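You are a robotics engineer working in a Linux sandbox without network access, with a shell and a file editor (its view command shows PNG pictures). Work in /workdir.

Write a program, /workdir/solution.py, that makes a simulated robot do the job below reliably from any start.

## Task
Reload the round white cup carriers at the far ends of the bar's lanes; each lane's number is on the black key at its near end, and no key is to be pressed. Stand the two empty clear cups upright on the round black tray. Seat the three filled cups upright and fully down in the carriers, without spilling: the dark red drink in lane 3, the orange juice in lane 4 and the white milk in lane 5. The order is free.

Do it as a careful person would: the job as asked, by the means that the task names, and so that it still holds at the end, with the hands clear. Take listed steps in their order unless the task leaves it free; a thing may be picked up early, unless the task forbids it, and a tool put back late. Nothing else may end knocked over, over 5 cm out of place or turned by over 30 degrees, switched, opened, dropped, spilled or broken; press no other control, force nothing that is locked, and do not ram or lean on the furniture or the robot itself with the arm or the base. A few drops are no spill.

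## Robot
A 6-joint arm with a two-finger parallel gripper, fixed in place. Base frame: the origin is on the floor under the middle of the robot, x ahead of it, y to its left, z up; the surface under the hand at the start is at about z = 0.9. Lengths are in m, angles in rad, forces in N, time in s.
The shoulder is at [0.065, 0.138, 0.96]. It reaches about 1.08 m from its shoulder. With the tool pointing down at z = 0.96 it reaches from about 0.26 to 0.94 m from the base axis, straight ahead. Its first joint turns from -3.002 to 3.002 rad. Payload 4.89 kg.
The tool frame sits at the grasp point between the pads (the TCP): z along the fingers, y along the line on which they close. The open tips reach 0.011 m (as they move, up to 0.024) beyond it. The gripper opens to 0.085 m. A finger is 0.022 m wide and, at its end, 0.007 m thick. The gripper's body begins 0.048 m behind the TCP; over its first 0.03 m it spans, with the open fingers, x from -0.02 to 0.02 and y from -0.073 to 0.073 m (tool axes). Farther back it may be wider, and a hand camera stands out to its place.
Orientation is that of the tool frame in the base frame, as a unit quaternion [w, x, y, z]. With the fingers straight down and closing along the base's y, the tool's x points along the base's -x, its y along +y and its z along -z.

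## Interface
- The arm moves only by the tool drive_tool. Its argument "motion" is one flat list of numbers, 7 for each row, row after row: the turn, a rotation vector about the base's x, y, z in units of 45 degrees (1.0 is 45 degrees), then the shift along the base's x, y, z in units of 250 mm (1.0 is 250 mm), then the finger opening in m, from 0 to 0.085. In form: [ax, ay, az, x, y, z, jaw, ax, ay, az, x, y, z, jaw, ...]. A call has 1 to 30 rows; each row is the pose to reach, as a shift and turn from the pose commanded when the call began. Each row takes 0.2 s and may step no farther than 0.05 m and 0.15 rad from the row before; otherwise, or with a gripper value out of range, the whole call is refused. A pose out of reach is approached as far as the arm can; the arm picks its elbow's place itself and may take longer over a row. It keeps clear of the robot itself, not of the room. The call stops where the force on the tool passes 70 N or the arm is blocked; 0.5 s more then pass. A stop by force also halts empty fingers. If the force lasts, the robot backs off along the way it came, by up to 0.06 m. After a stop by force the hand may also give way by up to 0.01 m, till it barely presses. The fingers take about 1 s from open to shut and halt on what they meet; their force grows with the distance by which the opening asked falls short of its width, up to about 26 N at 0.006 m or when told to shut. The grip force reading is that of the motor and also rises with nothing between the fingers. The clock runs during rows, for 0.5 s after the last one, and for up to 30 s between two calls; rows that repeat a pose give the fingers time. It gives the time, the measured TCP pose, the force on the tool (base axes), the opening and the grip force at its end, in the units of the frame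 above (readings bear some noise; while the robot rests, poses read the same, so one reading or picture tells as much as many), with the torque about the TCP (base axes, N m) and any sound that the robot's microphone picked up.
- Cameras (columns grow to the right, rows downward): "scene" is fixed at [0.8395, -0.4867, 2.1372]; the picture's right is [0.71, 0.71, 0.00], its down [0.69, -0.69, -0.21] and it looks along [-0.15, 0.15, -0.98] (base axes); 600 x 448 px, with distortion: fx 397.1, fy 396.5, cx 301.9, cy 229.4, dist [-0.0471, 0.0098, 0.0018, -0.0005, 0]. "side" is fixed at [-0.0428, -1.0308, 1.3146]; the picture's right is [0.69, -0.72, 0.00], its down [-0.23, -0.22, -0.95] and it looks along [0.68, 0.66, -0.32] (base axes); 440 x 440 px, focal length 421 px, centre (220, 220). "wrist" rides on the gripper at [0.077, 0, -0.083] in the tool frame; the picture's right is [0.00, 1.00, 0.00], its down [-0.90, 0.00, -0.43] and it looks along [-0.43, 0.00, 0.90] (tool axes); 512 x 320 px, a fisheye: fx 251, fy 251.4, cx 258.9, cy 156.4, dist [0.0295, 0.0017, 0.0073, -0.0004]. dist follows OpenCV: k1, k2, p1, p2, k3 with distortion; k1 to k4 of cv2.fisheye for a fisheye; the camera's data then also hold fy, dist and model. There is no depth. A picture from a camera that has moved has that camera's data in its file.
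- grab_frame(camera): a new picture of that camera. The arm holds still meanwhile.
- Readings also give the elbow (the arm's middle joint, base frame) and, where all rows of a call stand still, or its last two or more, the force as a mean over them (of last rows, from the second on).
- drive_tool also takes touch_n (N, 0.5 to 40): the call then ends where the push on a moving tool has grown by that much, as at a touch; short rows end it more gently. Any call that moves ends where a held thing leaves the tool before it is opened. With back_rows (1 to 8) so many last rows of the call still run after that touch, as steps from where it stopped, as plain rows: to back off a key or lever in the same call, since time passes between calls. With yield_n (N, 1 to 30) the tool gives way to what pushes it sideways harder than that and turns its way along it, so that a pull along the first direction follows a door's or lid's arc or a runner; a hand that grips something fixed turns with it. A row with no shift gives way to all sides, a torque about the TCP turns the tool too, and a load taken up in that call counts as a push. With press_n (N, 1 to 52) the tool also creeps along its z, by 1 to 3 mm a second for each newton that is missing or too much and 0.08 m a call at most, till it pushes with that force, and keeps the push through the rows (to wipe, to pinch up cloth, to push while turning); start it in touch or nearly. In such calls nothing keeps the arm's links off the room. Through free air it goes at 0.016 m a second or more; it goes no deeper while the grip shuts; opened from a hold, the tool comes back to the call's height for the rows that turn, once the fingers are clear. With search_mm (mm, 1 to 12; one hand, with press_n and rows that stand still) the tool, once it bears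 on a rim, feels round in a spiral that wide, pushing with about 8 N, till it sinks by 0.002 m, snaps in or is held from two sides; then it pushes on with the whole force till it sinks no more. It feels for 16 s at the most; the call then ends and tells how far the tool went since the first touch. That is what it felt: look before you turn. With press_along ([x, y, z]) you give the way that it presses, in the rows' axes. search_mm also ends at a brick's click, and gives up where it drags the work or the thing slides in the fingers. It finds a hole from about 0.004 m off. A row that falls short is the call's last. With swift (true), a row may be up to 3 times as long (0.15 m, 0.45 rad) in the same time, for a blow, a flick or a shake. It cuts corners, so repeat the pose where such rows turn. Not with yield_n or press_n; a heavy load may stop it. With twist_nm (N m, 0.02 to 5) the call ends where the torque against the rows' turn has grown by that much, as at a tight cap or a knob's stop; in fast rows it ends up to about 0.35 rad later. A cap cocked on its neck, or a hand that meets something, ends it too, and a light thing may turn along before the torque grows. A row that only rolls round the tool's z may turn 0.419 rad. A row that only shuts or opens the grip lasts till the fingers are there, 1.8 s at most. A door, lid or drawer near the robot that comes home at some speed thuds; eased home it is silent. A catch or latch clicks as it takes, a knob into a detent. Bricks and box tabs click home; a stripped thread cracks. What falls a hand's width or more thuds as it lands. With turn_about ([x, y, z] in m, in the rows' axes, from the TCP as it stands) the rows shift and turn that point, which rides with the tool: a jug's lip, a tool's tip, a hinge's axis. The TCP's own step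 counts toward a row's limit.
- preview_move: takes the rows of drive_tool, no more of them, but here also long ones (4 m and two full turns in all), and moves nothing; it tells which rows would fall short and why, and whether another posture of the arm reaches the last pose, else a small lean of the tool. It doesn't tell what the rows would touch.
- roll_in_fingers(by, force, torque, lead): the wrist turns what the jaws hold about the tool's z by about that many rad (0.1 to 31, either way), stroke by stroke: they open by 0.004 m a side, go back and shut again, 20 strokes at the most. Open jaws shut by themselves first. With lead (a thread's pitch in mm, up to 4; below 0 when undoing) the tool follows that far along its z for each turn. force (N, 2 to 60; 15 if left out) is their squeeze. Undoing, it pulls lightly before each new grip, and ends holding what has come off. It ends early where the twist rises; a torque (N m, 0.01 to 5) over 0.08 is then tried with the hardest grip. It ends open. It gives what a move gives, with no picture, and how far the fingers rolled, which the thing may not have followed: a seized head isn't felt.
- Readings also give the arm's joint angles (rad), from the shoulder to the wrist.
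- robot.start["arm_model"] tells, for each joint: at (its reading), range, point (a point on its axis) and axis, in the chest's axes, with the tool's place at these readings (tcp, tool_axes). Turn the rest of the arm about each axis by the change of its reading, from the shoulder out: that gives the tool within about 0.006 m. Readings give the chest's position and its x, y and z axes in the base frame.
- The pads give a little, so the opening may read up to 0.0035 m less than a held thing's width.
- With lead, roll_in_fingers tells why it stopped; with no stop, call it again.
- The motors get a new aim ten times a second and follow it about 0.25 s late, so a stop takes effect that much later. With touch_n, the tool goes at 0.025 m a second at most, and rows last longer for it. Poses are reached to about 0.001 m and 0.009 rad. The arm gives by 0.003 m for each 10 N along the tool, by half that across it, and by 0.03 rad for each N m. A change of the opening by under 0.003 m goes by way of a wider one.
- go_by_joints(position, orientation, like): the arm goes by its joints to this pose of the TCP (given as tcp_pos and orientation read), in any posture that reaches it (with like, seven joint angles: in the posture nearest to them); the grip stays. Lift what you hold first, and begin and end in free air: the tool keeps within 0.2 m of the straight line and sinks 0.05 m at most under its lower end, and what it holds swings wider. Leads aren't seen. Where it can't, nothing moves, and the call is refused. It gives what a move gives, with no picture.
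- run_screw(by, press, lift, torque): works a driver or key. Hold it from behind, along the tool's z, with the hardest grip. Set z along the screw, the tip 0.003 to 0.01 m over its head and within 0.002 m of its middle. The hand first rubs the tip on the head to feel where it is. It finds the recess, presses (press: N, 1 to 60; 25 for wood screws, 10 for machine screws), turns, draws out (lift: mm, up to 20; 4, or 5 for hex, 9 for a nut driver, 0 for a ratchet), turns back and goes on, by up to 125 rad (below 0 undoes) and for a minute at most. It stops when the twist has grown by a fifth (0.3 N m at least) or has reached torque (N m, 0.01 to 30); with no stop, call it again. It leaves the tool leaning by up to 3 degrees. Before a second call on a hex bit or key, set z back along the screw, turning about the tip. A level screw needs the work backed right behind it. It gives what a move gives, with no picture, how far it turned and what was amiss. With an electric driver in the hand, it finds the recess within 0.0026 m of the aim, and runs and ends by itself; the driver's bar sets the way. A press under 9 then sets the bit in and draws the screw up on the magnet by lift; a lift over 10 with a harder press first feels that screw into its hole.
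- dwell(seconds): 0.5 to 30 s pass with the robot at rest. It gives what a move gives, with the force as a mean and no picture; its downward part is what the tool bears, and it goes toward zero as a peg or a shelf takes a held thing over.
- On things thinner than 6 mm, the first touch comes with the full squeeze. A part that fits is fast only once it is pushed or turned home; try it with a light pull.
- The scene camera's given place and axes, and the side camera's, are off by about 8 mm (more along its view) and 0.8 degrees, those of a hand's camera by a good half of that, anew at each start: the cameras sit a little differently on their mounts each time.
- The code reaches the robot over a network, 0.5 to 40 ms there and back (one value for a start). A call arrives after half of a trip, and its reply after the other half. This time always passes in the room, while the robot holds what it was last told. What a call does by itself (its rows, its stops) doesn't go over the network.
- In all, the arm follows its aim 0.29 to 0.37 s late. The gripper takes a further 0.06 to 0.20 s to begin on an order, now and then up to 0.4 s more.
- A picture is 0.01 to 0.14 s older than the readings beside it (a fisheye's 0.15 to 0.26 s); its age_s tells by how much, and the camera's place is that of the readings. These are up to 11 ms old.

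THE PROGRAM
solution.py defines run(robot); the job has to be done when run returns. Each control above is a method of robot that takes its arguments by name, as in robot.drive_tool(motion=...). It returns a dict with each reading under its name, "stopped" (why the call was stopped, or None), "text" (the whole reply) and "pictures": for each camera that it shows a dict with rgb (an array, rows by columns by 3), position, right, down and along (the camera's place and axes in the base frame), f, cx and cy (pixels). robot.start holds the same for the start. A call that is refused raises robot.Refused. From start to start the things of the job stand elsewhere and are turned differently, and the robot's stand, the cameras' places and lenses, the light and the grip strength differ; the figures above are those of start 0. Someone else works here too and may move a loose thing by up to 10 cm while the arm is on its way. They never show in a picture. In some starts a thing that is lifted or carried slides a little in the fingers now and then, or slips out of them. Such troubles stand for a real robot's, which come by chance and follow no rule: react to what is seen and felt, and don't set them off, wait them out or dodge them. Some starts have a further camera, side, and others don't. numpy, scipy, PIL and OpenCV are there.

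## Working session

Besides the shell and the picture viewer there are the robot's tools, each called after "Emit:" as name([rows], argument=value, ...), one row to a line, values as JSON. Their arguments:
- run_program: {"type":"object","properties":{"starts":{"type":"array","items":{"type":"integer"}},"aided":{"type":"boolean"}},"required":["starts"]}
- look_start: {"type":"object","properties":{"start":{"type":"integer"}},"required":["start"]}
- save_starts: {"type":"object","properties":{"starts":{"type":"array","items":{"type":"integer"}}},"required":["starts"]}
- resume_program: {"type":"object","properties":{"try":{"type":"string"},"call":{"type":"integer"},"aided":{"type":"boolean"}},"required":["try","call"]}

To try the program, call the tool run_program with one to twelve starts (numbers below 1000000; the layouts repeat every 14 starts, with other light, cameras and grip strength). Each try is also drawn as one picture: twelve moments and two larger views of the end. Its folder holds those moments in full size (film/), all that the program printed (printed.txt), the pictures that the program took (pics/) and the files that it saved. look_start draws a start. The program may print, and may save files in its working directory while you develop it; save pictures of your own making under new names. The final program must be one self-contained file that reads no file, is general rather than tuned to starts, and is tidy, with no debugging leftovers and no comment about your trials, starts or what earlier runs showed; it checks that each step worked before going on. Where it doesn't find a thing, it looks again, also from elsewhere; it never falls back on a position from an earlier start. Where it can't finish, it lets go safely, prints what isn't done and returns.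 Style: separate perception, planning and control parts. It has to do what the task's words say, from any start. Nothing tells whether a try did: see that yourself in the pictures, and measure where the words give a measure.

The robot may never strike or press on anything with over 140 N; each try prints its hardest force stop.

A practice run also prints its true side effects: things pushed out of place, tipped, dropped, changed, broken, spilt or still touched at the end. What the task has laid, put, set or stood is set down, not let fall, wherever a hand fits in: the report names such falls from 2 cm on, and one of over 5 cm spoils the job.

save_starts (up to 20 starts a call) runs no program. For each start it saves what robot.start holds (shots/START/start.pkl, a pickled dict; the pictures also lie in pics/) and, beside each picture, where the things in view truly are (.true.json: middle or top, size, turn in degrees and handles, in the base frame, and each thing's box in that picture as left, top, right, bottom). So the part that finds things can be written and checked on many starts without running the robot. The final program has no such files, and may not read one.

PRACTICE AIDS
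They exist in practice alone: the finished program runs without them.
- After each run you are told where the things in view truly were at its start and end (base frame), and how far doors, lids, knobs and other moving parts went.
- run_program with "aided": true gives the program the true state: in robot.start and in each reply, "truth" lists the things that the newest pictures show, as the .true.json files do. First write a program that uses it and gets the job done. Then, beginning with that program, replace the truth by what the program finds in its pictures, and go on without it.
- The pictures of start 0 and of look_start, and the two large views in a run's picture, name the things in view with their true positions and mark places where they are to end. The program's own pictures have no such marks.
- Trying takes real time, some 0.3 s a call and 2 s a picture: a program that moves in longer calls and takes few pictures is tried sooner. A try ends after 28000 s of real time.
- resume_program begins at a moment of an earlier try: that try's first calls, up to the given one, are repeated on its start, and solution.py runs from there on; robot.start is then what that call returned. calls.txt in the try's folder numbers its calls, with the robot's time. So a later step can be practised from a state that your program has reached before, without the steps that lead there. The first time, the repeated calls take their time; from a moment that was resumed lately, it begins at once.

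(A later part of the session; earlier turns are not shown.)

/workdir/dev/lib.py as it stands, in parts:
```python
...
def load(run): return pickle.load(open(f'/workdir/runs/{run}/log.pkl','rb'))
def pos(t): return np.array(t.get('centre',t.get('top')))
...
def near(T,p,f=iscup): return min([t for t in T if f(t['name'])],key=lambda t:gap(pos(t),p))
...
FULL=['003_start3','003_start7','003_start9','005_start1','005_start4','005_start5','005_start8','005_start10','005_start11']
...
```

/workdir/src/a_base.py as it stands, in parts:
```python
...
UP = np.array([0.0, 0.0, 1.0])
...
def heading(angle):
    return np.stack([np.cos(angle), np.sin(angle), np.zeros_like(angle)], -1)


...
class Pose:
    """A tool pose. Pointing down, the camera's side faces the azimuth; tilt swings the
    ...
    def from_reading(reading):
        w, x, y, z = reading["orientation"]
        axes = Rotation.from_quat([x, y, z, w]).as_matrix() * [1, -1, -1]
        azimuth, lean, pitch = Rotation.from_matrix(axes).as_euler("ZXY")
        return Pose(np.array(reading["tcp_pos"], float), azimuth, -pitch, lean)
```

Emit:
run_program(starts=[3,4,8,9,11,0], aided=true)

```text
start 3: the program ran to its end; ended at 209 s after 115 calls; force stops 0; side effects: none; picture: runs/014_start3/film.png
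truly, at the start (base frame, m): plastic cup middle [1.005, 0.22, 0.937], turned -90.0 degrees; round tray middle [0.462, -0.624, 0.912], turned -21.0 degrees; plastic cup middle [1.012, -0.05, 0.937], turned -90.0 degrees; cup of red drink middle [0.577, -0.27, 0.941], turned 102.0 degrees; third lane cup seat top [0.995, 0.476, 0.896], turned -90.0 degrees; plastic cup middle [0.883, -0.515, 0.941], turned -14.0 degrees; fourth lane cup seat top [1.005, 0.22, 0.896], turned -90.0 degrees; plastic cup middle [0.924, -0.304, 0.941], turned 158.0 degrees; fifth lane cup seat top [1.012, -0.05, 0.896], turned -90.0 degrees; fourth lane key middle [0.345, 0.155, 0.904], slid to -0.0 (shut 0.0, open 0.003); fifth lane key middle [0.345, -0.135, 0.904], slid to -0.0 (shut 0.0, open 0.003)
truly, at the end (base frame, m): plastic cup middle [1.005, 0.221, 0.937], turned -87.0 degrees; round tray middle [0.462, -0.624, 0.912], turned -21.0 degrees; plastic cup middle [1.012, -0.05, 0.937], turned -90.0 degrees; cup of red drink middle [0.578, -0.271, 0.941], turned 106.0 degrees; third lane cup seat top [0.995, 0.476, 0.896], turned -90.0 degrees; plastic cup middle [0.883, -0.516, 0.941], turned -14.0 degrees; fourth lane cup seat top [1.005, 0.22, 0.896], turned -90.0 degrees; plastic cup middle [0.924, -0.304, 0.941], turned 154.0 degrees; fifth lane cup seat top [1.012, -0.05, 0.896], turned -90.0 degrees; fifth cup carrier middle [1.012, -0.05, 0.868], slid to 0.0 (shut 0.0, open 0.605); coaster middle [1.25, -0.403, 0.903], turned -90.0 degrees
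truly, parts that move: fourth lane key slides from 0 (shut) to 3 (open) mm: -0 at the start, -0 to -0 on the way, -0 at the end; fifth lane key slides from 0 (shut) to 3 (open) mm: -0 at the start, -0 to -0 on the way, -0 at the end; fourth cup carrier slides from 0 (shut) to 599 (open) mm: 0 at the start, 0 to 0 on the way, 0 at the end; fifth cup carrier slides from 0 (shut) to 605 (open) mm: 0 at the start, 0 to 0 on the way, 0 at the end; third cup carrier slides from 0 (shut) to 591 (open) mm: 0 at the start, 0 to 0 on the way, 0 at the end; bar power switch turns from 0 (shut) to 90 (open) degrees: 90 at the start, 90 to 90 on the way, 90 at the end

start 4: the program ran to its end; ended at 162 s after 89 calls; force stops 0; side effects: spilled 31 ml or g; something was spilt; picture: runs/014_start4/film.png
truly, at the start (base frame, m): plastic cup middle [1.005, 0.22, 0.937], turned -90.0 degrees; round tray middle [0.49, -0.573, 0.912], turned 77.0 degrees; plastic cup middle [1.012, -0.05, 0.937], turned -90.0 degrees; cup of red drink middle [0.553, -0.277, 0.941], turned 33.0 degrees; third lane cup seat top [0.995, 0.476, 0.896], turned -90.0 degrees; plastic cup middle [0.912, -0.528, 0.941], turned 16.0 degrees; fourth lane cup seat top [1.005, 0.22, 0.896], turned -90.0 degrees; plastic cup middle [0.943, -0.409, 0.941], turned 14.0 degrees; fifth lane cup seat top [1.012, -0.05, 0.896], turned -90.0 degrees; fourth lane key middle [0.345, 0.155, 0.904], slid to -0.0 (shut 0.0, open 0.003); fifth lane key middle [0.345, -0.135, 0.904], slid to -0.0 (shut 0.0, open 0.003)
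truly, at the end (base frame, m): plastic cup middle [1.004, 0.22, 0.937], turned -86.0 degrees; round tray middle [0.49, -0.573, 0.912], turned 77.0 degrees; plastic cup middle [1.012, -0.05, 0.937], turned -90.0 degrees; cup of red drink middle [0.581, -0.302, 0.941], turned 49.0 degrees; third lane cup seat top [0.995, 0.476, 0.896], turned -90.0 degrees; plastic cup middle [0.913, -0.527, 0.941], turned 16.0 degrees; fourth lane cup seat top [1.005, 0.22, 0.896], turned -90.0 degrees; plastic cup middle [0.789, -0.167, 0.941], turned 18.0 degrees; fifth lane cup seat top [1.012, -0.05, 0.896], turned -90.0 degrees; fifth cup carrier middle [1.012, -0.05, 0.868], slid to 0.0 (shut 0.0, open 0.605)
truly, parts that move: fourth lane key slides from 0 (shut) to 3 (open) mm: -0 at the start, -0 to -0 on the way, -0 at the end; fifth lane key slides from 0 (shut) to 3 (open) mm: -0 at the start, -0 to -0 on the way, -0 at the end; fourth cup carrier slides from 0 (shut) to 599 (open) mm: 0 at the start, 0 to 0 on the way, 0 at the end; fifth cup carrier slides from 0 (shut) to 605 (open) mm: 0 at the start, 0 to 0 on the way, 0 at the end; third cup carrier slides from 0 (shut) to 591 (open) mm: 0 at the start, 0 to 0 on the way, 0 at the end; bar power switch turns from 0 (shut) to 90 (open) degrees: 90 at the start, 90 to 90 on the way, 90 at the end

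start 8: the program crashed; ended at 186 s after 103 calls; force stops 0; side effects: cup spare is still touched; picture: runs/014_start8/film.png
truly, at the start (base frame, m): plastic cup middle [1.005, 0.07, 0.937], turned -90.0 degrees; round tray middle [0.463, -0.819, 0.912], turned -103.0 degrees; plastic cup middle [1.012, -0.2, 0.937], turned -90.0 degrees; cup of red drink middle [0.56, -0.457, 0.941], turned -81.0 degrees; third lane cup seat top [0.995, 0.326, 0.896], turned -90.0 degrees; plastic cup middle [0.865, -0.539, 0.941], turned 94.0 degrees; fourth lane cup seat top [1.005, 0.07, 0.896], turned -90.0 degrees; plastic cup middle [0.95, -0.427, 0.941], turned 39.0 degrees; fifth lane cup seat top [1.012, -0.2, 0.896], turned -90.0 degrees; fourth lane key middle [0.345, 0.005, 0.904], slid to -0.0 (shut 0.0, open 0.003); fifth lane key middle [0.345, -0.285, 0.904], slid to -0.0 (shut 0.0, open 0.003)
truly, at the end (base frame, m): plastic cup middle [1.006, 0.069, 0.937], turned -88.0 degrees; round tray middle [0.463, -0.819, 0.912], turned -103.0 degrees; plastic cup middle [1.012, -0.2, 0.937], turned -90.0 degrees; cup of red drink middle [0.561, -0.457, 0.941], turned -83.0 degrees; third lane cup seat top [0.995, 0.326, 0.896], turned -90.0 degrees; plastic cup middle [0.862, -0.536, 0.941], turned 102.0 degrees; fourth lane cup seat top [1.005, 0.07, 0.896], turned -90.0 degrees; plastic cup middle [0.996, -0.466, 0.941], turned 79.0 degrees; fifth lane cup seat top [1.012, -0.2, 0.896], turned -90.0 degrees; fifth cup carrier middle [1.012, -0.2, 0.868], slid to 0.0 (shut 0.0, open 0.605); coaster middle [1.25, -0.64, 0.903], turned -90.0 degrees
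truly, parts that move: fourth lane key slides from 0 (shut) to 3 (open) mm: -0 at the start, -0 to -0 on the way, -0 at the end; fifth lane key slides from 0 (shut) to 3 (open) mm: -0 at the start, -0 to -0 on the way, -0 at the end; fourth cup carrier slides from 0 (shut) to 599 (open) mm: 0 at the start, 0 to 0 on the way, 0 at the end; fifth cup carrier slides from 0 (shut) to 605 (open) mm: 0 at the start, 0 to 0 on the way, 0 at the end; third cup carrier slides from 0 (shut) to 591 (open) mm: 0 at the start, 0 to 0 on the way, 0 at the end
Traceback (most recent call last):
  File "solution.py", line 981, in run
    hand.travel(g.backed(NEAR_LOOK)); pic(tag+'near'); hand.move(g,.012); rep(tag+'in'); hand.grip(); rep(tag+'grip')
                                                                                         ~~~~~~~~~^^
  File "solution.py", line 948, in grip
    raise Dropped("the fingers shut on nothing")
<run_path>.Dropped: the fingers shut on nothing

start 9: the program ran to its end; ended at 210 s after 115 calls; force stops 0; side effects: none; picture: runs/014_start9/film.png
truly, at the start (base frame, m): plastic cup middle [0.955, 0.27, 0.937], turned -90.0 degrees; round tray middle [0.46, -0.226, 0.912], turned 176.0 degrees; plastic cup middle [0.962, 0.0, 0.937], turned -90.0 degrees; cup of red drink middle [0.809, -0.273, 0.941], turned 167.0 degrees; third lane cup seat top [0.945, 0.526, 0.896], turned -90.0 degrees; plastic cup middle [0.727, -0.442, 0.941], turned 170.0 degrees; fourth lane cup seat top [0.955, 0.27, 0.896], turned -90.0 degrees; plastic cup middle [0.937, -0.362, 0.941], turned 61.0 degrees; fifth lane cup seat top [0.962, 0.0, 0.896], turned -90.0 degrees; fourth lane key middle [0.295, 0.205, 0.904], slid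 to -0.0 (shut 0.0, open 0.003)
truly, at the end (base frame, m): plastic cup middle [0.955, 0.27, 0.937], turned -90.0 degrees; round tray middle [0.46, -0.226, 0.912], turned 176.0 degrees; plastic cup middle [0.962, 0.0, 0.937], turned -90.0 degrees; cup of red drink middle [0.809, -0.273, 0.941], turned 162.0 degrees; third lane cup seat top [0.945, 0.526, 0.896], turned -90.0 degrees; plastic cup middle [0.726, -0.443, 0.941], turned 165.0 degrees; fourth lane cup seat top [0.955, 0.27, 0.896], turned -90.0 degrees; plastic cup middle [0.937, -0.362, 0.941], turned 66.0 degrees; fifth lane cup seat top [0.962, 0.0, 0.896], turned -90.0 degrees; paper napkin middle [0.92, -0.7, 0.905], its own corners [[0.856, -0.645, 0.905], [0.864, -0.764, 0.905], [0.984, -0.756, 0.905], [0.976, -0.636, 0.905]], 100% lying open; paper napkin middle [0.92, -0.7, 0.905], its own corners [[0.86, -0.64, 0.904], [0.86, -0.76, 0.904], [0.98, -0.76, 0.904], [0.98, -0.64, 0.905]], 100% lying open; paper napkin middle [0.92, -0.7, 0.904], its own corners [[0.864, -0.636, 0.904], [0.856, -0.756, 0.904], [0.976, -0.764, 0.904], [0.984, -0.645, 0.904]], 100% lying open; napkin tray middle [0.92, -0.7, 0.909], turned -90.0 degrees; coaster middle [1.25, -0.4, 0.903], turned -90.0 degrees; fifth cup carrier middle [0.962, 0.0, 0.868], slid to 0.0 (shut 0.0, open 0.605)
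truly, parts that move: fourth lane key slides from 0 (shut) to 3 (open) mm: -0 at the start, -0 to -0 on the way, -0 at the end; fourth cup carrier slides from 0 (shut) to 599 (open) mm: 0 at the start, 0 to 0 on the way, 0 at the end; fifth cup carrier slides from 0 (shut) to 605 (open) mm: 0 at the start, 0 to 0 on the way, 0 at the end; third cup carrier slides from 0 (shut) to 591 (open) mm: 0 at the start, 0 to 0 on the way, 0 at the end; bar power switch turns from 0 (shut) to 90 (open) degrees: 90 at the start, 90 to 90 on the way, 90 at the end

start 11: the program ran to its end; ended at 171 s after 102 calls; force stops 0; side effects: spilled 7 ml or g; something was spilt; picture: runs/014_start11/film.png
truly, at the start (base frame, m): plastic cup middle [1.005, 0.22, 0.937], turned -90.0 degrees; round tray middle [0.468, -0.35, 0.912], turned -4.0 degrees; plastic cup middle [1.012, -0.05, 0.937], turned -90.0 degrees; cup of red drink middle [0.75, -0.18, 0.941], turned -90.0 degrees; third lane cup seat top [0.995, 0.476, 0.896], turned -90.0 degrees; plastic cup middle [0.855, -0.48, 0.941], turned 118.0 degrees; fourth lane cup seat top [1.005, 0.22, 0.896], turned -90.0 degrees; plastic cup middle [0.94, -0.305, 0.941], turned 91.0 degrees; fifth lane cup seat top [1.012, -0.05, 0.896], turned -90.0 degrees; fourth lane key middle [0.345, 0.155, 0.904], slid to -0.0 (shut 0.0, open 0.003); third lane key middle [0.345, 0.439, 0.904], slid to -0.0 (shut 0.0, open 0.003)
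truly, at the end (base frame, m): plastic cup middle [1.007, 0.221, 0.937], turned -78.0 degrees; round tray middle [0.468, -0.35, 0.912], turned -4.0 degrees; plastic cup middle [1.012, -0.05, 0.937], turned -90.0 degrees; cup of red drink middle [0.75, -0.18, 0.941], turned -88.0 degrees; third lane cup seat top [0.995, 0.476, 0.896], turned -90.0 degrees; plastic cup middle [0.831, -0.486, 0.941], turned -130.0 degrees; fourth lane cup seat top [1.005, 0.22, 0.896], turned -90.0 degrees; plastic cup middle [0.942, -0.304, 0.941], turned 101.0 degrees; fifth lane cup seat top [1.012, -0.05, 0.896], turned -90.0 degrees; fifth cup carrier middle [1.012, -0.05, 0.868], slid to 0.0 (shut 0.0, open 0.605); coaster middle [1.25, -0.31, 0.903], turned -90.0 degrees
truly, parts that move: fourth lane key slides from 0 (shut) to 3 (open) mm: -0 at the start, -0 to -0 on the way, -0 at the end; third lane key slides from 0 (shut) to 3 (open) mm: -0 at the start, -0 to -0 on the way, -0 at the end; fourth cup carrier slides from 0 (shut) to 599 (open) mm: 0 at the start, 0 to 0 on the way, 0 at the end; fifth cup carrier slides from 0 (shut) to 605 (open) mm: 0 at the start, 0 to 0 on the way, 0 at the end; third cup carrier slides from 0 (shut) to 591 (open) mm: 0 at the start, 0 to 0 on the way, 0 at the end; fifth lane key slides from 0 (shut) to 3 (open) mm: -0 at the start, -0 to -0 on the way, -0 at the end

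start 0: the program ran to its end; ended at 210 s after 111 calls; force stops 0; side effects: cup lane tipped; picture: runs/014_start0/film.png
truly, at the start (base frame, m): plastic cup middle [1.005, 0.12, 0.937], turned -90.0 degrees; round tray middle [0.431, -0.535, 0.912], turned 89.0 degrees; plastic cup middle [1.012, -0.15, 0.937], turned -90.0 degrees; cup of red drink middle [0.711, -0.558, 0.941], turned -163.0 degrees; third lane cup seat top [0.995, 0.376, 0.896], turned -90.0 degrees; plastic cup middle [0.802, -0.671, 0.941], turned -85.0 degrees; fourth lane cup seat top [1.005, 0.12, 0.896], turned -90.0 degrees; plastic cup middle [0.872, -0.5, 0.941], turned 60.0 degrees; fifth lane cup seat top [1.012, -0.15, 0.896], turned -90.0 degrees; fourth lane key middle [0.345, 0.055, 0.904], slid to -0.0 (shut 0.0, open 0.003); third lane key middle [0.345, 0.339, 0.904], slid to -0.0 (shut 0.0, open 0.003)
truly, at the end (base frame, m): plastic cup middle [0.68, -0.282, 0.933], turned -86.0 degrees; round tray middle [0.431, -0.535, 0.912], turned 89.0 degrees; plastic cup middle [1.012, -0.15, 0.937], turned -90.0 degrees; cup of red drink middle [0.715, -0.561, 0.941], turned -161.0 degrees; third lane cup seat top [0.995, 0.376, 0.896], turned -90.0 degrees; plastic cup middle [0.801, -0.674, 0.941], turned -83.0 degrees; fourth lane cup seat top [1.005, 0.12, 0.896], turned -90.0 degrees; plastic cup middle [0.872, -0.502, 0.941], turned 52.0 degrees; fifth lane cup seat top [1.012, -0.15, 0.896], turned -90.0 degrees; coaster middle [1.189, -0.55, 0.903], turned -90.0 degrees; fifth cup carrier middle [1.012, -0.15, 0.868], slid to 0.0 (shut 0.0, open 0.605); paper napkin middle [0.97, -0.85, 0.905], its own corners [[0.906, -0.795, 0.905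], [0.914, -0.914, 0.905], [1.034, -0.906, 0.905], [1.025, -0.786, 0.905]], 100% lying open; paper napkin middle [0.97, -0.85, 0.905], its own corners [[0.91, -0.79, 0.904], [0.91, -0.91, 0.904], [1.03, -0.91, 0.904], [1.03, -0.79, 0.905]], 100% lying open; paper napkin middle [0.97, -0.85, 0.904], its own corners [[0.914, -0.786, 0.904], [0.906, -0.906, 0.904], [1.025, -0.914, 0.904], [1.034, -0.795, 0.904]], 100% lying open; napkin tray middle [0.97, -0.85, 0.909], turned -90.0 degrees
truly, parts that move: fourth lane key slides from 0 (shut) to 3 (open) mm: -0 at the start, -0 to -0 on the way, -0 at the end; third lane key slides from 0 (shut) to 3 (open) mm: -0 at the start, -0 to -0 on the way, -0 at the end; fourth cup carrier slides from 0 (shut) to 599 (open) mm: 0 at the start, 0 to 0 on the way, 0 at the end; fifth cup carrier slides from 0 (shut) to 605 (open) mm: 0 at the start, 0 to 0 on the way, 0 at the end; third cup carrier slides from 0 (shut) to 591 (open) mm: 0 at the start, 0 to 0 on the way, 0 at the end; fifth lane key slides from 0 (shut) to 3 (open) mm: -0 at the start, -0 to -0 on the way, -0 at the end; bar power switch turns from 0 (shut) to 90 (open) degrees: 90 at the start, 90 to 90 on the way, 90 at the end
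```

```bash
cd /workdir; for s in 3 4 8 9 11 0; do echo == $s; cat runs/014_start$s/exp.txt | grep -v "_in \|_after"; done
```

```text
== 3
0_h72_b0_grip 19.0 [  1.9   0.4 -31.5] tilt 0 w 0.0732 8.4
0_h72_b0_leg0 25.6 [  1.6  -0.2 -32.4] tilt 0 w 0.0732 9.0
0_h72_b0_leg1 33.3 [  1.4   0.5 -31.6] tilt 0 w 0.0732 8.3
0_h72_b0_leg2 40.7 [  0.7  -0.2 -31.4] tilt 1 w 0.0725 7.6
0_h72_b0_back 45.4 [  1.4   0.4 -32. ] tilt 1 w 0.0725 8.0
0_h72_b0_down 49.1 [  0.9   0.5 -31.7] tilt 1 w 0.0725 7.9
1_h68_b-3_grip 68.4 [ -2.9   0.  -28.1] tilt 0 w 0.0729 12.2
1_h68_b-3_leg0 77.2 [ -3.3   0.1 -28.1] tilt 0 w 0.0729 12.0
1_h68_b-3_leg1 84.9 [ -3.   -1.1 -32.3] tilt 3 w 0.0723 7.9
1_h68_b-3_leg2 92.2 [ -3.2  -1.1 -32.3] tilt 3 w 0.0723 8.1
1_h68_b-3_back 98.8 [ -1.8  -4.3 -35.7] tilt 7 w 0.0721 8.0
1_h68_b-3_down 101.9 [ -1.8  -3.6 -35.3] tilt 7 w 0.0721 8.2
2_h72_b0_grip 118.8 [  2.1  -0.1 -32.3] tilt 0 w 0.0726 7.7
2_h72_b0_leg0 130.2 [  1.7   0.3 -32.2] tilt 0 w 0.0725 7.8
2_h72_b0_leg1 137.9 [  1.8   0.8 -32.3] tilt 1 w 0.0725 7.6
2_h72_b0_leg2 145.3 [  1.6  -0.4 -31.6] tilt 1 w 0.0725 7.3
2_h72_b0_back 152.2 [  1.1   0.1 -32.2] tilt 0 w 0.0725 7.0
2_h72_b0_down 156.0 [  1.4  -0.  -32.2] tilt 0 w 0.0727 7.3
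3_h76_b2_grip 172.3 [  2.1   0.3 -35. ] tilt 0 w 0.0727 9.3
3_h76_b2_leg0 180.8 [  2.    0.8 -37. ] tilt 1 w 0.0724 8.2
3_h76_b2_leg1 188.6 [  2.5   0.3 -37. ] tilt 1 w 0.0724 8.6
3_h76_b2_leg2 195.9 [  1.6   0.4 -37.2] tilt 1 w 0.0724 7.7
3_h76_b2_back 201.4 [  1.8  -0.3 -37.4] tilt 1 w 0.0724 8.6
3_h76_b2_down 205.0 [  1.4  -0.  -37.3] tilt 0 w 0.0732 8.2
== 4
0_h72_b0_grip 19.2 [  1.2   0.3 -33.3] tilt 0 w 0.0727 9.8
0_h72_b0_leg0 26.0 [  1.2  -0.1 -33.6] tilt 0 w 0.0727 10.1
0_h72_b0_leg1 33.8 [  0.1  -0.3 -33.3] tilt 1 w 0.0727 9.2
0_h72_b0_leg2 41.2 [  0.6  -0.3 -33.9] tilt 1 w 0.0727 9.6
0_h72_b0_back 46.1 [ -0.1   0.3 -33.1] tilt 1 w 0.0727 9.3
0_h72_b0_down 49.8 [ -0.3   0.5 -33.2] tilt 1 w 0.0727 9.6
1_h68_b-3_grip 69.7 [ -3.6   0.1 -27.2] tilt 0 w 0.0726 8.7
1_h68_b-3_ a cup slipped out of the fingers 74.1 [ 556.1 -278.1 1064.8]
2_h72_b0_grip 90.3 [  1.1  -0.3 -31.9] tilt 0 w 0.072 7.4
2_h72_b0_leg0 102.0 [  0.7  -0.4 -32. ] tilt 1 w 0.072 6.4
2_h72_b0_leg1 109.8 [  1.   -0.9 -32.3] tilt 0 w 0.072 6.8
2_h72_b0_leg2 117.2 [  0.7  -0.2 -32.1] tilt 0 w 0.072 7.4
2_h72_b0_back 124.5 [  1.1  -0.4 -31.6] tilt 1 w 0.072 6.8
2_h72_b0_down 128.4 [  1.2   0.  -31.5] tilt 0 w 0.072 7.5
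3_h76_b2_grip 144.7 [  2.5   0.2 -36.6] tilt 0 w 0.0724 10.6
3_h76_b2_leg0 154.8 [  1.8   4.5 -54.1] tilt 7 w 0.0717 5.9
3_h76_b2_ a cup slipped out of the fingers 158.2 [ 780.5 -212.3 1080.8]
== 8
0_h72_b0_grip 22.5 [  1.6  -0.3 -31.8] tilt 0 w 0.0713 11.4
0_h72_b0_leg0 29.2 [  3.   -1.8 -30.5] tilt 3 w 0.0707 10.1
0_h72_b0_leg1 36.9 [  2.6  -1.5 -30.3] tilt 3 w 0.0707 10.1
0_h72_b0_leg2 44.2 [  2.4  -2.  -30.8] tilt 2 w 0.0707 10.6
0_h72_b0_back 48.6 [  2.5  -1.5 -31.2] tilt 2 w 0.0707 10.1
0_h72_b0_down 52.2 [  2.5  -1.8 -30.2] tilt 2 w 0.0707 10.4
1_h68_b-3_grip 73.1 [ -1.3  -0.1 -27.6] tilt 0 w 0.0714 12.7
1_h68_b-3_leg0 84.5 [ -1.1  -0.3 -27. ] tilt 1 w 0.0714 11.7
1_h68_b-3_leg1 92.2 [ -0.7   0.4 -27.8] tilt 1 w 0.0714 12.5
1_h68_b-3_leg2 99.5 [ -0.7   0.4 -27.5] tilt 2 w 0.0714 12.1
1_h68_b-3_back 106.8 [  0.1  -0.2 -27.6] tilt 5 w 0.0714 12.3
1_h68_b-3_down 110.4 [ -0.5   0.1 -26.6] tilt 4 w 0.0714 12.5
2_h72_b0_grip 128.2 [  0.1   0.6 -31. ] tilt 0 w 0.0734 8.0
2_h72_b0_leg0 139.8 [ -0.    0.4 -30.7] tilt 0 w 0.0734 7.4
2_h72_b0_leg1 147.5 [  0.3   0.7 -33.9] tilt 1 w 0.0734 7.1
2_h72_b0_leg2 154.8 [ -0.1   3.5 -41.6] tilt 5 w 0.0734 7.2
2_h72_b0_back 162.0 [ -2.7   4.4 -46.1] tilt 7 w 0.0728 6.7
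2_h72_b0_down 164.8 [ -2.2   4.2 -45.7] tilt 7 w 0.0728 6.7
== 9
0_h72_b0_grip 19.1 [  0.6   0.  -31.5] tilt 0 w 0.0732 7.7
0_h72_b0_leg0 25.7 [  1.4   0.4 -32.3] tilt 0 w 0.0732 8.0
0_h72_b0_leg1 33.5 [  1.6  -0.1 -31.7] tilt 0 w 0.0732 7.1
0_h72_b0_leg2 41.0 [  1.2  -0.2 -31.8] tilt 0 w 0.0732 6.8
0_h72_b0_back 46.1 [  1.    0.4 -31.6] tilt 0 w 0.0732 7.7
0_h72_b0_down 50.0 [  1.3   0.4 -31.6] tilt 0 w 0.0732 7.3
1_h68_b-3_grip 71.1 [ -3.2   0.3 -28.4] tilt 0 w 0.0731 9.1
1_h68_b-3_leg0 79.5 [ -2.9   0.  -28.1] tilt 0 w 0.0731 8.9
1_h68_b-3_leg1 87.3 [ -3.3   0.2 -29.8] tilt 0 w 0.0724 7.2
1_h68_b-3_leg2 94.8 [ -1.6  -3.1 -33.6] tilt 4 w 0.0724 6.9
1_h68_b-3_back 100.7 [  0.2  -4.2 -42. ] tilt 10 w 0.0724 7.0
1_h68_b-3_down 103.5 [  1.   -4.6 -42.1] tilt 10 w 0.0724 7.1
2_h72_b0_grip 120.6 [  1.1   0.1 -32.2] tilt 0 w 0.0728 9.3
2_h72_b0_leg0 129.8 [  0.4  -1.  -39.4] tilt 2 w 0.0735 7.2
2_h72_b0_leg1 137.6 [  0.6  -1.7 -42.2] tilt 3 w 0.0732 7.5
2_h72_b0_leg2 145.1 [ -0.   -1.8 -42.8] tilt 3 w 0.0732 6.9
2_h72_b0_back 151.9 [  0.7  -1.3 -42.9] tilt 2 w 0.0732 7.3
2_h72_b0_down 155.2 [  0.4  -1.5 -42.6] tilt 2 w 0.073 7.3
3_h76_b2_grip 172.0 [  2.5   0.1 -35.6] tilt 0 w 0.0729 8.1
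3_h76_b2_leg0 181.0 [  2.4   0.  -36. ] tilt 0 w 0.0723 7.7
3_h76_b2_leg1 188.9 [  2.9  -0.1 -35.9] tilt 0 w 0.0723 8.1
3_h76_b2_leg2 196.3 [  2.2  -0.1 -35.8] tilt 1 w 0.0723 7.7
3_h76_b2_back 202.4 [  2.5   0.1 -37.7] tilt 1 w 0.0719 5.8
3_h76_b2_down 206.1 [  2.1   0.2 -37.2] tilt 0 w 0.0719 6.8
== 11
0_h72_b0_grip 19.9 [  1.4   0.3 -32.1] tilt 0 w 0.0723 11.4
0_h72_b0_leg0 26.3 [  1.6   0.2 -32.3] tilt 0 w 0.0723 10.5
0_h72_b0_leg1 33.9 [  1.2  -0.3 -32.4] tilt 2 w 0.0723 10.7
0_h72_b0_leg2 41.1 [  0.3  -0.6 -32.6] tilt 2 w 0.0723 10.5
0_h72_b0_back 45.7 [ -0.9  -0.1 -32.6] tilt 4 w 0.0716 8.3
0_h72_b0_down 49.3 [ -0.8  -0.2 -32.9] tilt 3 w 0.0716 8.2
1_h68_b-3_grip 66.9 [ -2.5  -0.6 -27.9] tilt 0 w 0.0741 9.8
1_h68_b-3_leg0 74.5 [ -2.2   0.1 -28. ] tilt 0 w 0.0733 8.2
1_h68_b-3_leg1 82.1 [ -2.3  -0.3 -28.8] tilt 0 w 0.0733 7.9
1_h68_b-3_leg2 89.3 [ -2.5   0.  -28.8] tilt 0 w 0.0733 8.4
1_h68_b-3_back 94.6 [ -2.1   0.1 -29.3] tilt 0 w 0.0733 9.0
1_h68_b-3_down 98.1 [ -2.5   0.3 -28. ] tilt 0 w 0.0733 8.9
2_h72_b0_grip 116.2 [  0.1   0.  -32. ] tilt 0 w 0.0719 11.6
2_h72_b0_ a cup slipped out of the fingers 120.5 [ 854.9 -480.2 1061.8]
3_h76_b2_grip 135.5 [  2.6  -0.1 -35.1] tilt 0 w 0.0716 11.8
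3_h76_b2_leg0 143.9 [  2.8  -0.1 -35.8] tilt 0 w 0.071 10.4
3_h76_b2_leg1 151.6 [  4.    1.4 -38.1] tilt 4 w 0.0712 10.0
3_h76_b2_leg2 158.8 [  4.5   3.7 -40.5] tilt 7 w 0.0712 9.7
3_h76_b2_back 164.2 [  4.9   4.  -45.7] tilt 9 w 0.0712 10.0
3_h76_b2_down 167.1 [  4.5   3.8 -45.6] tilt 9 w 0.0712 9.9
== 0
0_h72_b0_grip 20.9 [ -2.    0.1 -31.5] tilt 0 w 0.073 7.3
0_h72_b0_leg0 27.7 [ -1.5   0.4 -31.7] tilt 1 w 0.073 7.3
0_h72_b0_ a cup slipped out of the fingers 34.0 [ 651.7 -415.3 1079.6]
1_h68_b-3_grip 50.2 [ -2.2  -0.2 -26.9] tilt 0 w 0.073 10.0
1_h68_b-3_leg0 62.0 [ -1.9  -0.2 -26.7] tilt 1 w 0.073 9.0
1_h68_b-3_leg1 69.9 [ -1.8   0.9 -26.5] tilt 1 w 0.073 9.2
1_h68_b-3_leg2 77.3 [ -1.7  -0.1 -26.5] tilt 1 w 0.073 8.2
1_h68_b-3_back 84.7 [  1.   -0.1 -29.3] tilt 7 w 0.0722 7.3
1_h68_b-3_down 88.3 [  1.   -0.  -29.6] tilt 7 w 0.0722 7.4
2_h72_b0_grip 107.7 [ -0.8   0.1 -31.2] tilt 0 w 0.0705 12.4
2_h72_b0_leg0 120.2 [  0.9  -2.2 -32.4] tilt 3 w 0.0702 11.5
2_h72_b0_leg1 128.0 [  1.6  -2.3 -32.5] tilt 3 w 0.0702 11.7
2_h72_b0_leg2 135.4 [  8.7  -3.1 -39.4] tilt 5 w 0.0702 11.7
2_h72_b0_back 145.3 [  9.2  -3.  -39.5] tilt 5 w 0.0702 11.7
2_h72_b0_down 148.9 [  9.1  -2.8 -40. ] tilt 5 w 0.0702 11.8
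3_h76_b2_grip 168.3 [  1.7  -0.3 -35.5] tilt 0 w 0.0704 12.6
3_h76_b2_leg0 179.6 [  3.   -1.1 -38.3] tilt 3 w 0.0699 12.0
3_h76_b2_leg1 187.4 [  5.3  -3.6 -44.5] tilt 8 w 0.0697 11.1
3_h76_b2_leg2 194.8 [  4.9  -4.5 -46.9] tilt 9 w 0.0697 12.1
3_h76_b2_back 201.9 [  5.1  -4.  -46.8] tilt 9 w 0.0697 11.2
3_h76_b2_down 205.0 [  4.8  -3.8 -46.8] tilt 9 w 0.0697 11.7
```

```bash
cd /workdir/dev && cat > t21.py <<'E'
from lib import *
for run in FULL:
    st,log=load(run); L={t:(d,r) for t,c,d,r in log if c=='wrist'}
    for n in('e5','e4','f3','f5','f4'):
        s=run+' '+n
        for k in('in','lift','over','down'):
            if k+'_'+n not in L: continue
            d,r=L[k+'_'+n]; p=Pose.from_reading(r); t=near(d['truth'],p.p); e=pos(t)-p.p; f=heading(p.azimuth)
            s+=' | %s %s t%d F%.1f'%(k,(np.array([e@f,e@np.cross(UP,f),e[2]])*1e3).round().astype(int),t['tilt'],r['grip_force'])
        print(s,'th',round(np.degrees(p.tilt)))
E
python3 t21.py; cd ..; for s in 0 8; do grep "cup_in_hand\|let_go" runs/013_start$s/trace.txt | cut -c1-150; done
```

```text
003_start3 e5 | in [  3   1 -18] t0 F0.1 | lift [  3   1 -20] t1 F12.8 | over [  5   0 -18] t2 F10.3 | down [  6   0 -18] t2 F10.2 th 42
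003_start3 e4 | in [  4   1 -16] t0 F0.0 | lift [  5   0 -18] t0 F14.7 | over [ 12   0 -12] t4 F7.8 | down [ 13   0 -12] t1 F7.3 th 42
003_start3 f3 | in [  2  -1 -17] t0 F0.1 | lift [  2   0 -18] t0 F25.0 | over [  6   0 -17] t6 F18.7 | down [  6   0 -17] t6 F19.4 th 50
003_start3 f5 | in [  3  -1 -18] t0 F0.1 | lift [  4   0 -19] t0 F15.5 | over [  3   1 -19] t0 F14.9 | down [  4   0 -18] t0 F15.2 th 42
003_start3 f4 | in [  4   1 -16] t0 F0.1 | lift [  4   0 -18] t2 F14.3 | over [  6  -1 -18] t6 F11.5 | down [  7   0 -17] t5 F11.0 th 42
003_start7 e5 | in [  5  -1 -17] t0 F0.0 | lift [  5   0 -18] t0 F12.6 | over [  6   0 -18] t0 F13.0 | down [  6   0 -17] t1 F12.3 th 42
003_start7 e4 | in [  2   0 -17] t0 F0.0 | lift [  4   0 -19] t0 F16.2 | over [  4   0 -19] t1 F13.8 | down [  4   0 -18] t1 F13.3 th 42
003_start7 f3 | in [  4  -1 -19] t0 F0.1 | lift [  4   0 -20] t1 F17.0 | over [  4   0 -19] t1 F17.1 | down [  4   1 -19] t0 F17.2 th 50
003_start7 f5 | in [  3   0 -17] t0 F0.0 | lift [  3   0 -18] t0 F13.2 | over [  3   0 -18] t0 F13.5 | down [  4   0 -18] t0 F13.6 th 42
003_start7 f4 | in [  2   0 -18] t0 F0.1 | lift [  3   1 -18] t0 F13.8 | over [  2   1 -19] t0 F13.9 | down [  2   1 -19] t0 F13.7 th 42
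003_start9 e5 | in [  3   0 -18] t0 F0.1 | lift [  5   0 -19] t0 F12.9 | over [  5   1 -16] t1 F11.2 | down [  5   0 -16] t0 F10.7 th 42
003_start9 e4 | in [  2   0 -17] t0 F0.1 | lift [  3   0 -20] t1 F14.6 | over [  7  -1 -16] t2 F11.1 | down [  7   0 -15] t1 F10.4 th 42
003_start9 f3 | in [  3   2 -21] t0 F0.0 | lift [  3   0 -20] t1 F19.9 | over [  5   0 -19] t3 F16.8 | down [  5   0 -19] t3 F16.5 th 50
003_start9 f5 | in [  2   0 -17] t0 F0.1 | lift [  3   0 -18] t0 F14.9 | over [  3  -1 -18] t0 F14.6 | down [  2  -1 -18] t0 F14.8 th 42
003_start9 f4 | in [  3   1 -18] t0 F0.0 | lift [  3   0 -20] t1 F13.4 | over [  5   0 -20] t2 F10.6 | down [  5   0 -20] t1 F12.0 th 42
005_start1 e5 | in [  2   1 -16] t0 F0.1 | lift [  4   0 -17] t0 F9.0 | over [  3   0 -17] t1 F8.8 | down [  3   0 -14] t0 F8.4 th 42
005_start1 e4 | in [  2   0 -17] t0 F0.1 | lift [  3   0 -18] t0 F8.6 | over [  3   0 -19] t0 F8.9 | down [  3   0 -17] t0 F8.2 th 42
005_start1 f3 | in [  2   0 -17] t0 F0.1 | lift [  2   0 -18] t0 F10.2 | over [  2   0 -18] t0 F9.6 | down [  2   0 -18] t0 F9.2 th 50
005_start1 f5 | in [  4   1 -19] t0 F0.1 | lift [  4   0 -19] t0 F9.5 | over [  4   0 -19] t0 F9.7 | down [  4  -1 -18] t0 F9.3 th 42
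005_start1 f4 | in [  2   1 -17] t0 F0.1 | lift [  2   0 -18] t0 F8.8 | over [  2   0 -18] t0 F9.4 | down [  2   0 -18] t0 F9.5 th 42
005_start4 e5 | in [  4   1 -16] t0 F0.1 | lift [  5   1 -18] t0 F9.6 | over [  76   19 -129] t83 F0.1 th 42
005_start4 e4 | in [  4  -1 -17] t0 F0.2 | lift [  4   0 -18] t0 F10.0 | over [  6   0 -17] t2 F7.0 | down [  7   0 -15] t0 F6.9 th 42
005_start4 f3 | in [  3  -1 -17] t0 F0.0 | lift [  3   0 -17] t0 F13.1 | over [  3   0 -17] t0 F12.7 | down [  4   0 -17] t0 F13.2 th 50
005_start4 f5 | in [  3   0 -17] t0 F0.1 | lift [  4   0 -17] t0 F12.1 | over [  6   0 -18] t8 F8.2 | down [  6   1 -17] t9 F7.7 th 42
005_start4 f4 | in [  4  -1 -17] t0 F0.1 | lift [  4   0 -19] t1 F12.5 | over [  5   1 -19] t3 F10.8 | down [  5  -1 -19] t3 F10.8 th 42
005_start5 e5 | in [  3   0 -18] t0 F0.0 | lift [  4   1 -20] t1 F9.1 | over [  4   0 -19] t0 F9.5 | down [  4   1 -17] t0 F8.6 th 42
005_start5 e4 | in [  3   0 -17] t0 F0.0 | lift [  4  -1 -19] t1 F9.3 | over [  4   0 -18] t0 F9.8 | down [  5   1 -16] t0 F8.2 th 42
005_start5 f3 | in [  3   0 -18] t0 F0.0 | lift [  3   0 -17] t1 F12.3 | over [  3   0 -18] t0 F12.6 | down [  3   1 -18] t0 F12.9 th 50
005_start5 f5 | in [  4   1 -18] t0 F0.1 | lift [  4  -1 -18] t0 F9.1 | over [  4  -1 -18] t0 F9.0 | down [  5   0 -17] t0 F8.7 th 42
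005_start5 f4 | in [  3   1 -17] t0 F0.0 | lift [  3   0 -18] t0 F9.8 | over [  4   0 -18] t0 F10.3 | down [  3   0 -17] t0 F10.0 th 42
005_start8 e5 | in [  3  -1 -17] t0 F0.0 | lift [  4   0 -19] t0 F8.7 | over [  3   0 -18] t0 F9.3 | down [  4   0 -16] t0 F8.6 th 42
005_start8 e4 | in [  2   0 -17] t0 F0.1 | lift [  3  -1 -19] t0 F8.7 | over [  3   0 -18] t2 F7.8 | down [  5  -1 -15] t0 F6.8 th 42
005_start8 f3 | in [  2   0 -18] t0 F0.1 | lift [  3   0 -19] t1 F11.8 | over [ -1   0 -18] t9 F10.6 | down [ -1   1 -17] t10 F10.2 th 50
005_start8 f5 | in [  3  -1 -17] t0 F0.1 | lift [  3   0 -18] t0 F8.7 | over [  5   0 -18] t7 F7.0 | down [  5   0 -16] t6 F6.0 th 42
005_start8 f4 | in [  3   1 -17] t0 F0.1 | lift [  4   0 -18] t1 F9.7 | over [  5   1 -18] t3 F7.8 | down [  7   0 -17] t0 F7.1 th 42
005_start10 e5 | in [  2  -1 -17] t0 F0.1 | lift [  3   1 -18] t1 F8.5 | over [  3   0 -19] t1 F8.2 | down [  4   0 -16] t0 F7.4 th 42
005_start10 e4 | in [  2   1 -16] t0 F0.1 | lift [  3   0 -18] t0 F10.0 | over [  3   0 -18] t0 F10.1 | down [  3   1 -18] t0 F9.3 th 42
005_start10 f3 | in [  4   0 -17] t0 F0.0 | lift [  4   1 -17] t0 F10.7 | over [  4   1 -17] t0 F10.5 | down [  4   1 -17] t0 F11.3 th 50
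005_start10 f5 | in [  4  -1 -17] t0 F0.0 | lift [  4   0 -18] t1 F9.9 | over [  4   0 -17] t0 F10.2 | down [  5   0 -17] t0 F9.9 th 42
005_start10 f4 | in [  4   1 -17] t0 F0.0 | lift [  5   0 -18] t0 F9.6 | over [  5   0 -18] t0 F9.5 | down [  5   0 -17] t0 F10.1 th 42
005_start11 e5 | in [  4   0 -17] t0 F0.0 | lift [  5   0 -18] t0 F6.8 | over [  7   0 -17] t2 F5.6 | down [  7   1 -12] t0 F4.2 th 42
005_start11 e4 | in [  3   0 -18] t0 F0.1 | lift [  3   1 -19] t1 F8.4 | over [  5   0 -17] t2 F5.9 | down [  7  -1 -14] t0 F4.9 th 42
005_start11 f3 | in [  3   0 -17] t0 F0.0 | lift [  3   0 -18] t0 F8.7 | over [  4   0 -18] t1 F8.3 | down [  4   0 -16] t0 F8.2 th 50
005_start11 f5 | in [  4   0 -16] t0 F0.0 | lift [  3  -1 -17] t0 F6.8 | over [  3  -1 -17] t0 F6.6 | down [  4  -1 -16] t0 F6.1 th 42
005_start11 f4 | in [  2  -1 -18] t0 F0.1 | lift [  3   0 -18] t0 F8.0 | over [  2  -1 -26] t4 F11.2 | down [  1  -2 -25] t4 F11.0 th 42
154.5 21 cup_in_hand red drink [0.994  0.3752 1.0066] lean 0.8 err [ 0.7 -0.3  0.5] true tilt 3 s 0.58 F 11.4
157.7 22 cup_in_hand red drink [0.9955 0.3764 0.9329] lean 0.6 err [ 1.5 -0.   0.9] true tilt 3 s 0.57 F 12.0
160.1 23 cup_in_hand red drink [0.9932 0.3722 0.9126] lean 1.1 err [ 0.9 -1.1  0.6] true tilt 3 s 0.54 F 12.0
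171.0 26 let_go red drink [0.9959 0.3764 0.8954] lean 1.8 err [-0.3 -1.2 -0.6] true tilt 0 s 0.46
221.6 31 cup_in_hand None [ 0.3626 -0.5486  1.0078] lean 1.6 err [ 0.8  0.5 -1.2] true tilt 0 s 0.74 F 6.8
226.4 32 cup_in_hand None [ 0.3728 -0.553   0.9398] lean 0.4 err [ 0.8  0.3 -2.2] true tilt 1 s 0.79 F 6.4
228.8 33 cup_in_hand None [ 0.3749 -0.5529  0.9185] lean 0.3 err [ 1.1  0.2 -1.5] true tilt 1 s 0.84 F 7.6
240.6 36 let_go None [ 0.3728 -0.5534  0.9028] lean 0.6 err [ 0.9  0.2 -1.2] true tilt 0 s 0.98
289.4 41 cup_in_hand orange juice [1.0038 0.1193 1.0085] lean 0.4 err [ 0.6  0.4 -1.5] true tilt 0 s 0.63 F 6.8
292.6 42 cup_in_hand orange juice [1.0047 0.1208 0.9289] lean 1.9 err [ 0.9 -0.3 -2.1] true tilt 1 s 0.58 F 6.8
295.1 43 cup_in_hand orange juice [1.0038 0.1189 0.9129] lean 0.6 err [ 0.7  0.3 -1.1] true tilt 2 s 0.58 F 7.5
307.0 46 let_go orange juice [1.003  0.1195 0.8944] lean 0.4 err [ 0.1 -0.2 -1.6] true tilt 0 s 0.34
349.3 51 cup_in_hand None [ 0.4603 -0.46    1.006 ] lean 3.0 err [-3.5  5.  15.9] true tilt 9 s 0.23 F 8.6
352.4 52 cup_in_hand None [ 0.4632 -0.4644  0.9294] lean 0.1 err [1.3 3.6 6.4] true tilt 11 s 0.20 F 8.9
352.4 52 cup_in_hand None [ 0.4559 -0.4643  0.9218] lean 11.1 err [ 1.2  0.9 -1.9] true tilt 11 s 0.96 F 8.9
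356.9 53 cup_in_hand None [ 0.4588 -0.4624  0.9206] lean 0.5 err [ 1.7  0.9 -2.4] true tilt 1 s 0.97 F 8.9
368.8 56 let_go None [ 0.4561 -0.4644  0.9025] lean 0.3 err [ 1.   0.5 -1.5] true tilt 0 s 1.09
408.1 61 cup_in_hand milk [ 1.0165 -0.1469  1.0041] lean 4.6 err [ 2.2  0.5 -2. ] true tilt 1 s 0.53 F 5.8
411.0 62 cup_in_hand milk [ 1.0104 -0.148   0.9325] lean 1.9 err [ 1.5  0.7 -2.6] true tilt 5 s 0.49 F 5.8
413.5 63 cup_in_hand milk [ 1.0113 -0.1496  0.9125] lean 0.4 err [ 1.3  0.1 -1.5] true tilt 6 s 0.50 F 6.5
424.7 66 let_go milk [ 1.0121 -0.1526  0.8941] lean 2.9 err [-1.3 -0.3 -1.9] true tilt 0 s 0.42
151.6 21 cup_in_hand red drink [0.9961 0.3278 1.0041] lean 0.6 err [3.1 2.2 1.1] true tilt 9 s 0.61 F 9.6
154.6 22 cup_in_hand red drink [0.9964 0.3256 0.9317] lean 0.7 err [2.9 2.7 0.7] true tilt 9 s 0.61 F 9.5
156.9 23 cup_in_hand red drink [0.9937 0.3227 0.911 ] lean 3.6 err [2.9 0.2 0.9] true tilt 9 s 0.59 F 9.3
167.7 26 let_go red drink [0.9877 0.3253 0.9028] lean 12.0 err [ 0.2 -0.7  0.9] true tilt 12 s 0.38
190.6 30 cup_in_hand red drink [0.9953 0.3312 0.9328] lean 2.5 err [0.1 1.4 1.7] true tilt 1 s 0.56 F 10.4
192.9 31 cup_in_hand red drink [0.996  0.3269 0.9109] lean 0.6 err [0.8 1.3 1.9] true tilt 3 s 0.52 F 10.1
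204.2 34 let_go red drink [0.9965 0.3253 0.8959] lean 1.5 err [ 1.4  0.1 -0.1] true tilt 0 s 0.42
253.5 39 cup_in_hand None [ 0.5262 -0.7667  1.0049] lean 0.7 err [ 0.1 -0.2 -0.1] true tilt 1 s 0.82 F 7.0
258.1 40 cup_in_hand None [ 0.5271 -0.7809  0.9404] lean 0.4 err [-0.6 -1.   0.4] true tilt 1 s 0.88 F 8.1
260.5 41 cup_in_hand None [ 0.5266 -0.7806  0.9198] lean 0.2 err [-0.5 -0.5 -0.2] true tilt 1 s 0.90 F 7.5
271.8 44 let_go None [ 0.5264 -0.7814  0.9051] lean 0.0 err [-0.6 -1.4  1.1] true tilt 0 s 1.10
313.2 49 cup_in_hand orange juice [1.0079 0.0707 1.0059] lean 0.3 err [ 1.2  0.7 -0.1] true tilt 3 s 0.53 F 8.2
316.4 50 cup_in_hand orange juice [1.0035 0.0696 0.9312] lean 2.4 err [0.  0.2 1.2] true tilt 3 s 0.55 F 7.9
318.8 51 cup_in_hand orange juice [1.0046 0.0697 0.9113] lean 0.6 err [ 0.1 -0.3  0.3] true tilt 1 s 0.50 F 8.0
330.3 54 let_go orange juice [1.0077 0.0694 0.8962] lean 3.3 err [ 1.3 -0.5  0.1] true tilt 0 s 0.35
373.2 59 cup_in_hand None [ 0.3973 -0.8258  0.9982] lean 2.7 err [ -3.2   1.3 -13.8] true tilt 5 s 0.30 F 8.4
376.0 60 cup_in_hand None [ 0.4004 -0.8279  0.9445] lean 1.2 err [ 2.5 -1.  -7.5] true tilt 3 s 0.36 F 7.5
378.3 61 cup_in_hand None [ 0.3929 -0.8254  0.9277] lean 1.2 err [ 0.5 -1.2 -0.4] true tilt 4 s 0.89 F 7.8
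389.6 64 let_go None [ 0.3937 -0.8228  0.9054] lean 0.0 err [-0.3 -0.8  1.4] true tilt 0 s 1.00
426.2 69 cup_in_hand milk [ 1.0126 -0.1997  1.0054] lean 0.6 err [ 0.2 -0.5  0.4] true tilt 0 s 0.50 F 9.0
429.1 70 cup_in_hand milk [ 1.013  -0.1994  0.932 ] lean 1.1 err [ 0.4 -0.1  0. ] true tilt 1 s 0.55 F 9.6
431.5 71 cup_in_hand milk [ 1.0122 -0.2005  0.9127] lean 0.0 err [ 0.2  0.5 -0.3] true tilt 1 s 0.59 F 9.6
442.9 74 let_go milk [ 1.0106 -0.2019  0.8967] lean 1.5 err [-0.  -0.9  0.7] true tilt 0 s 0.42
```

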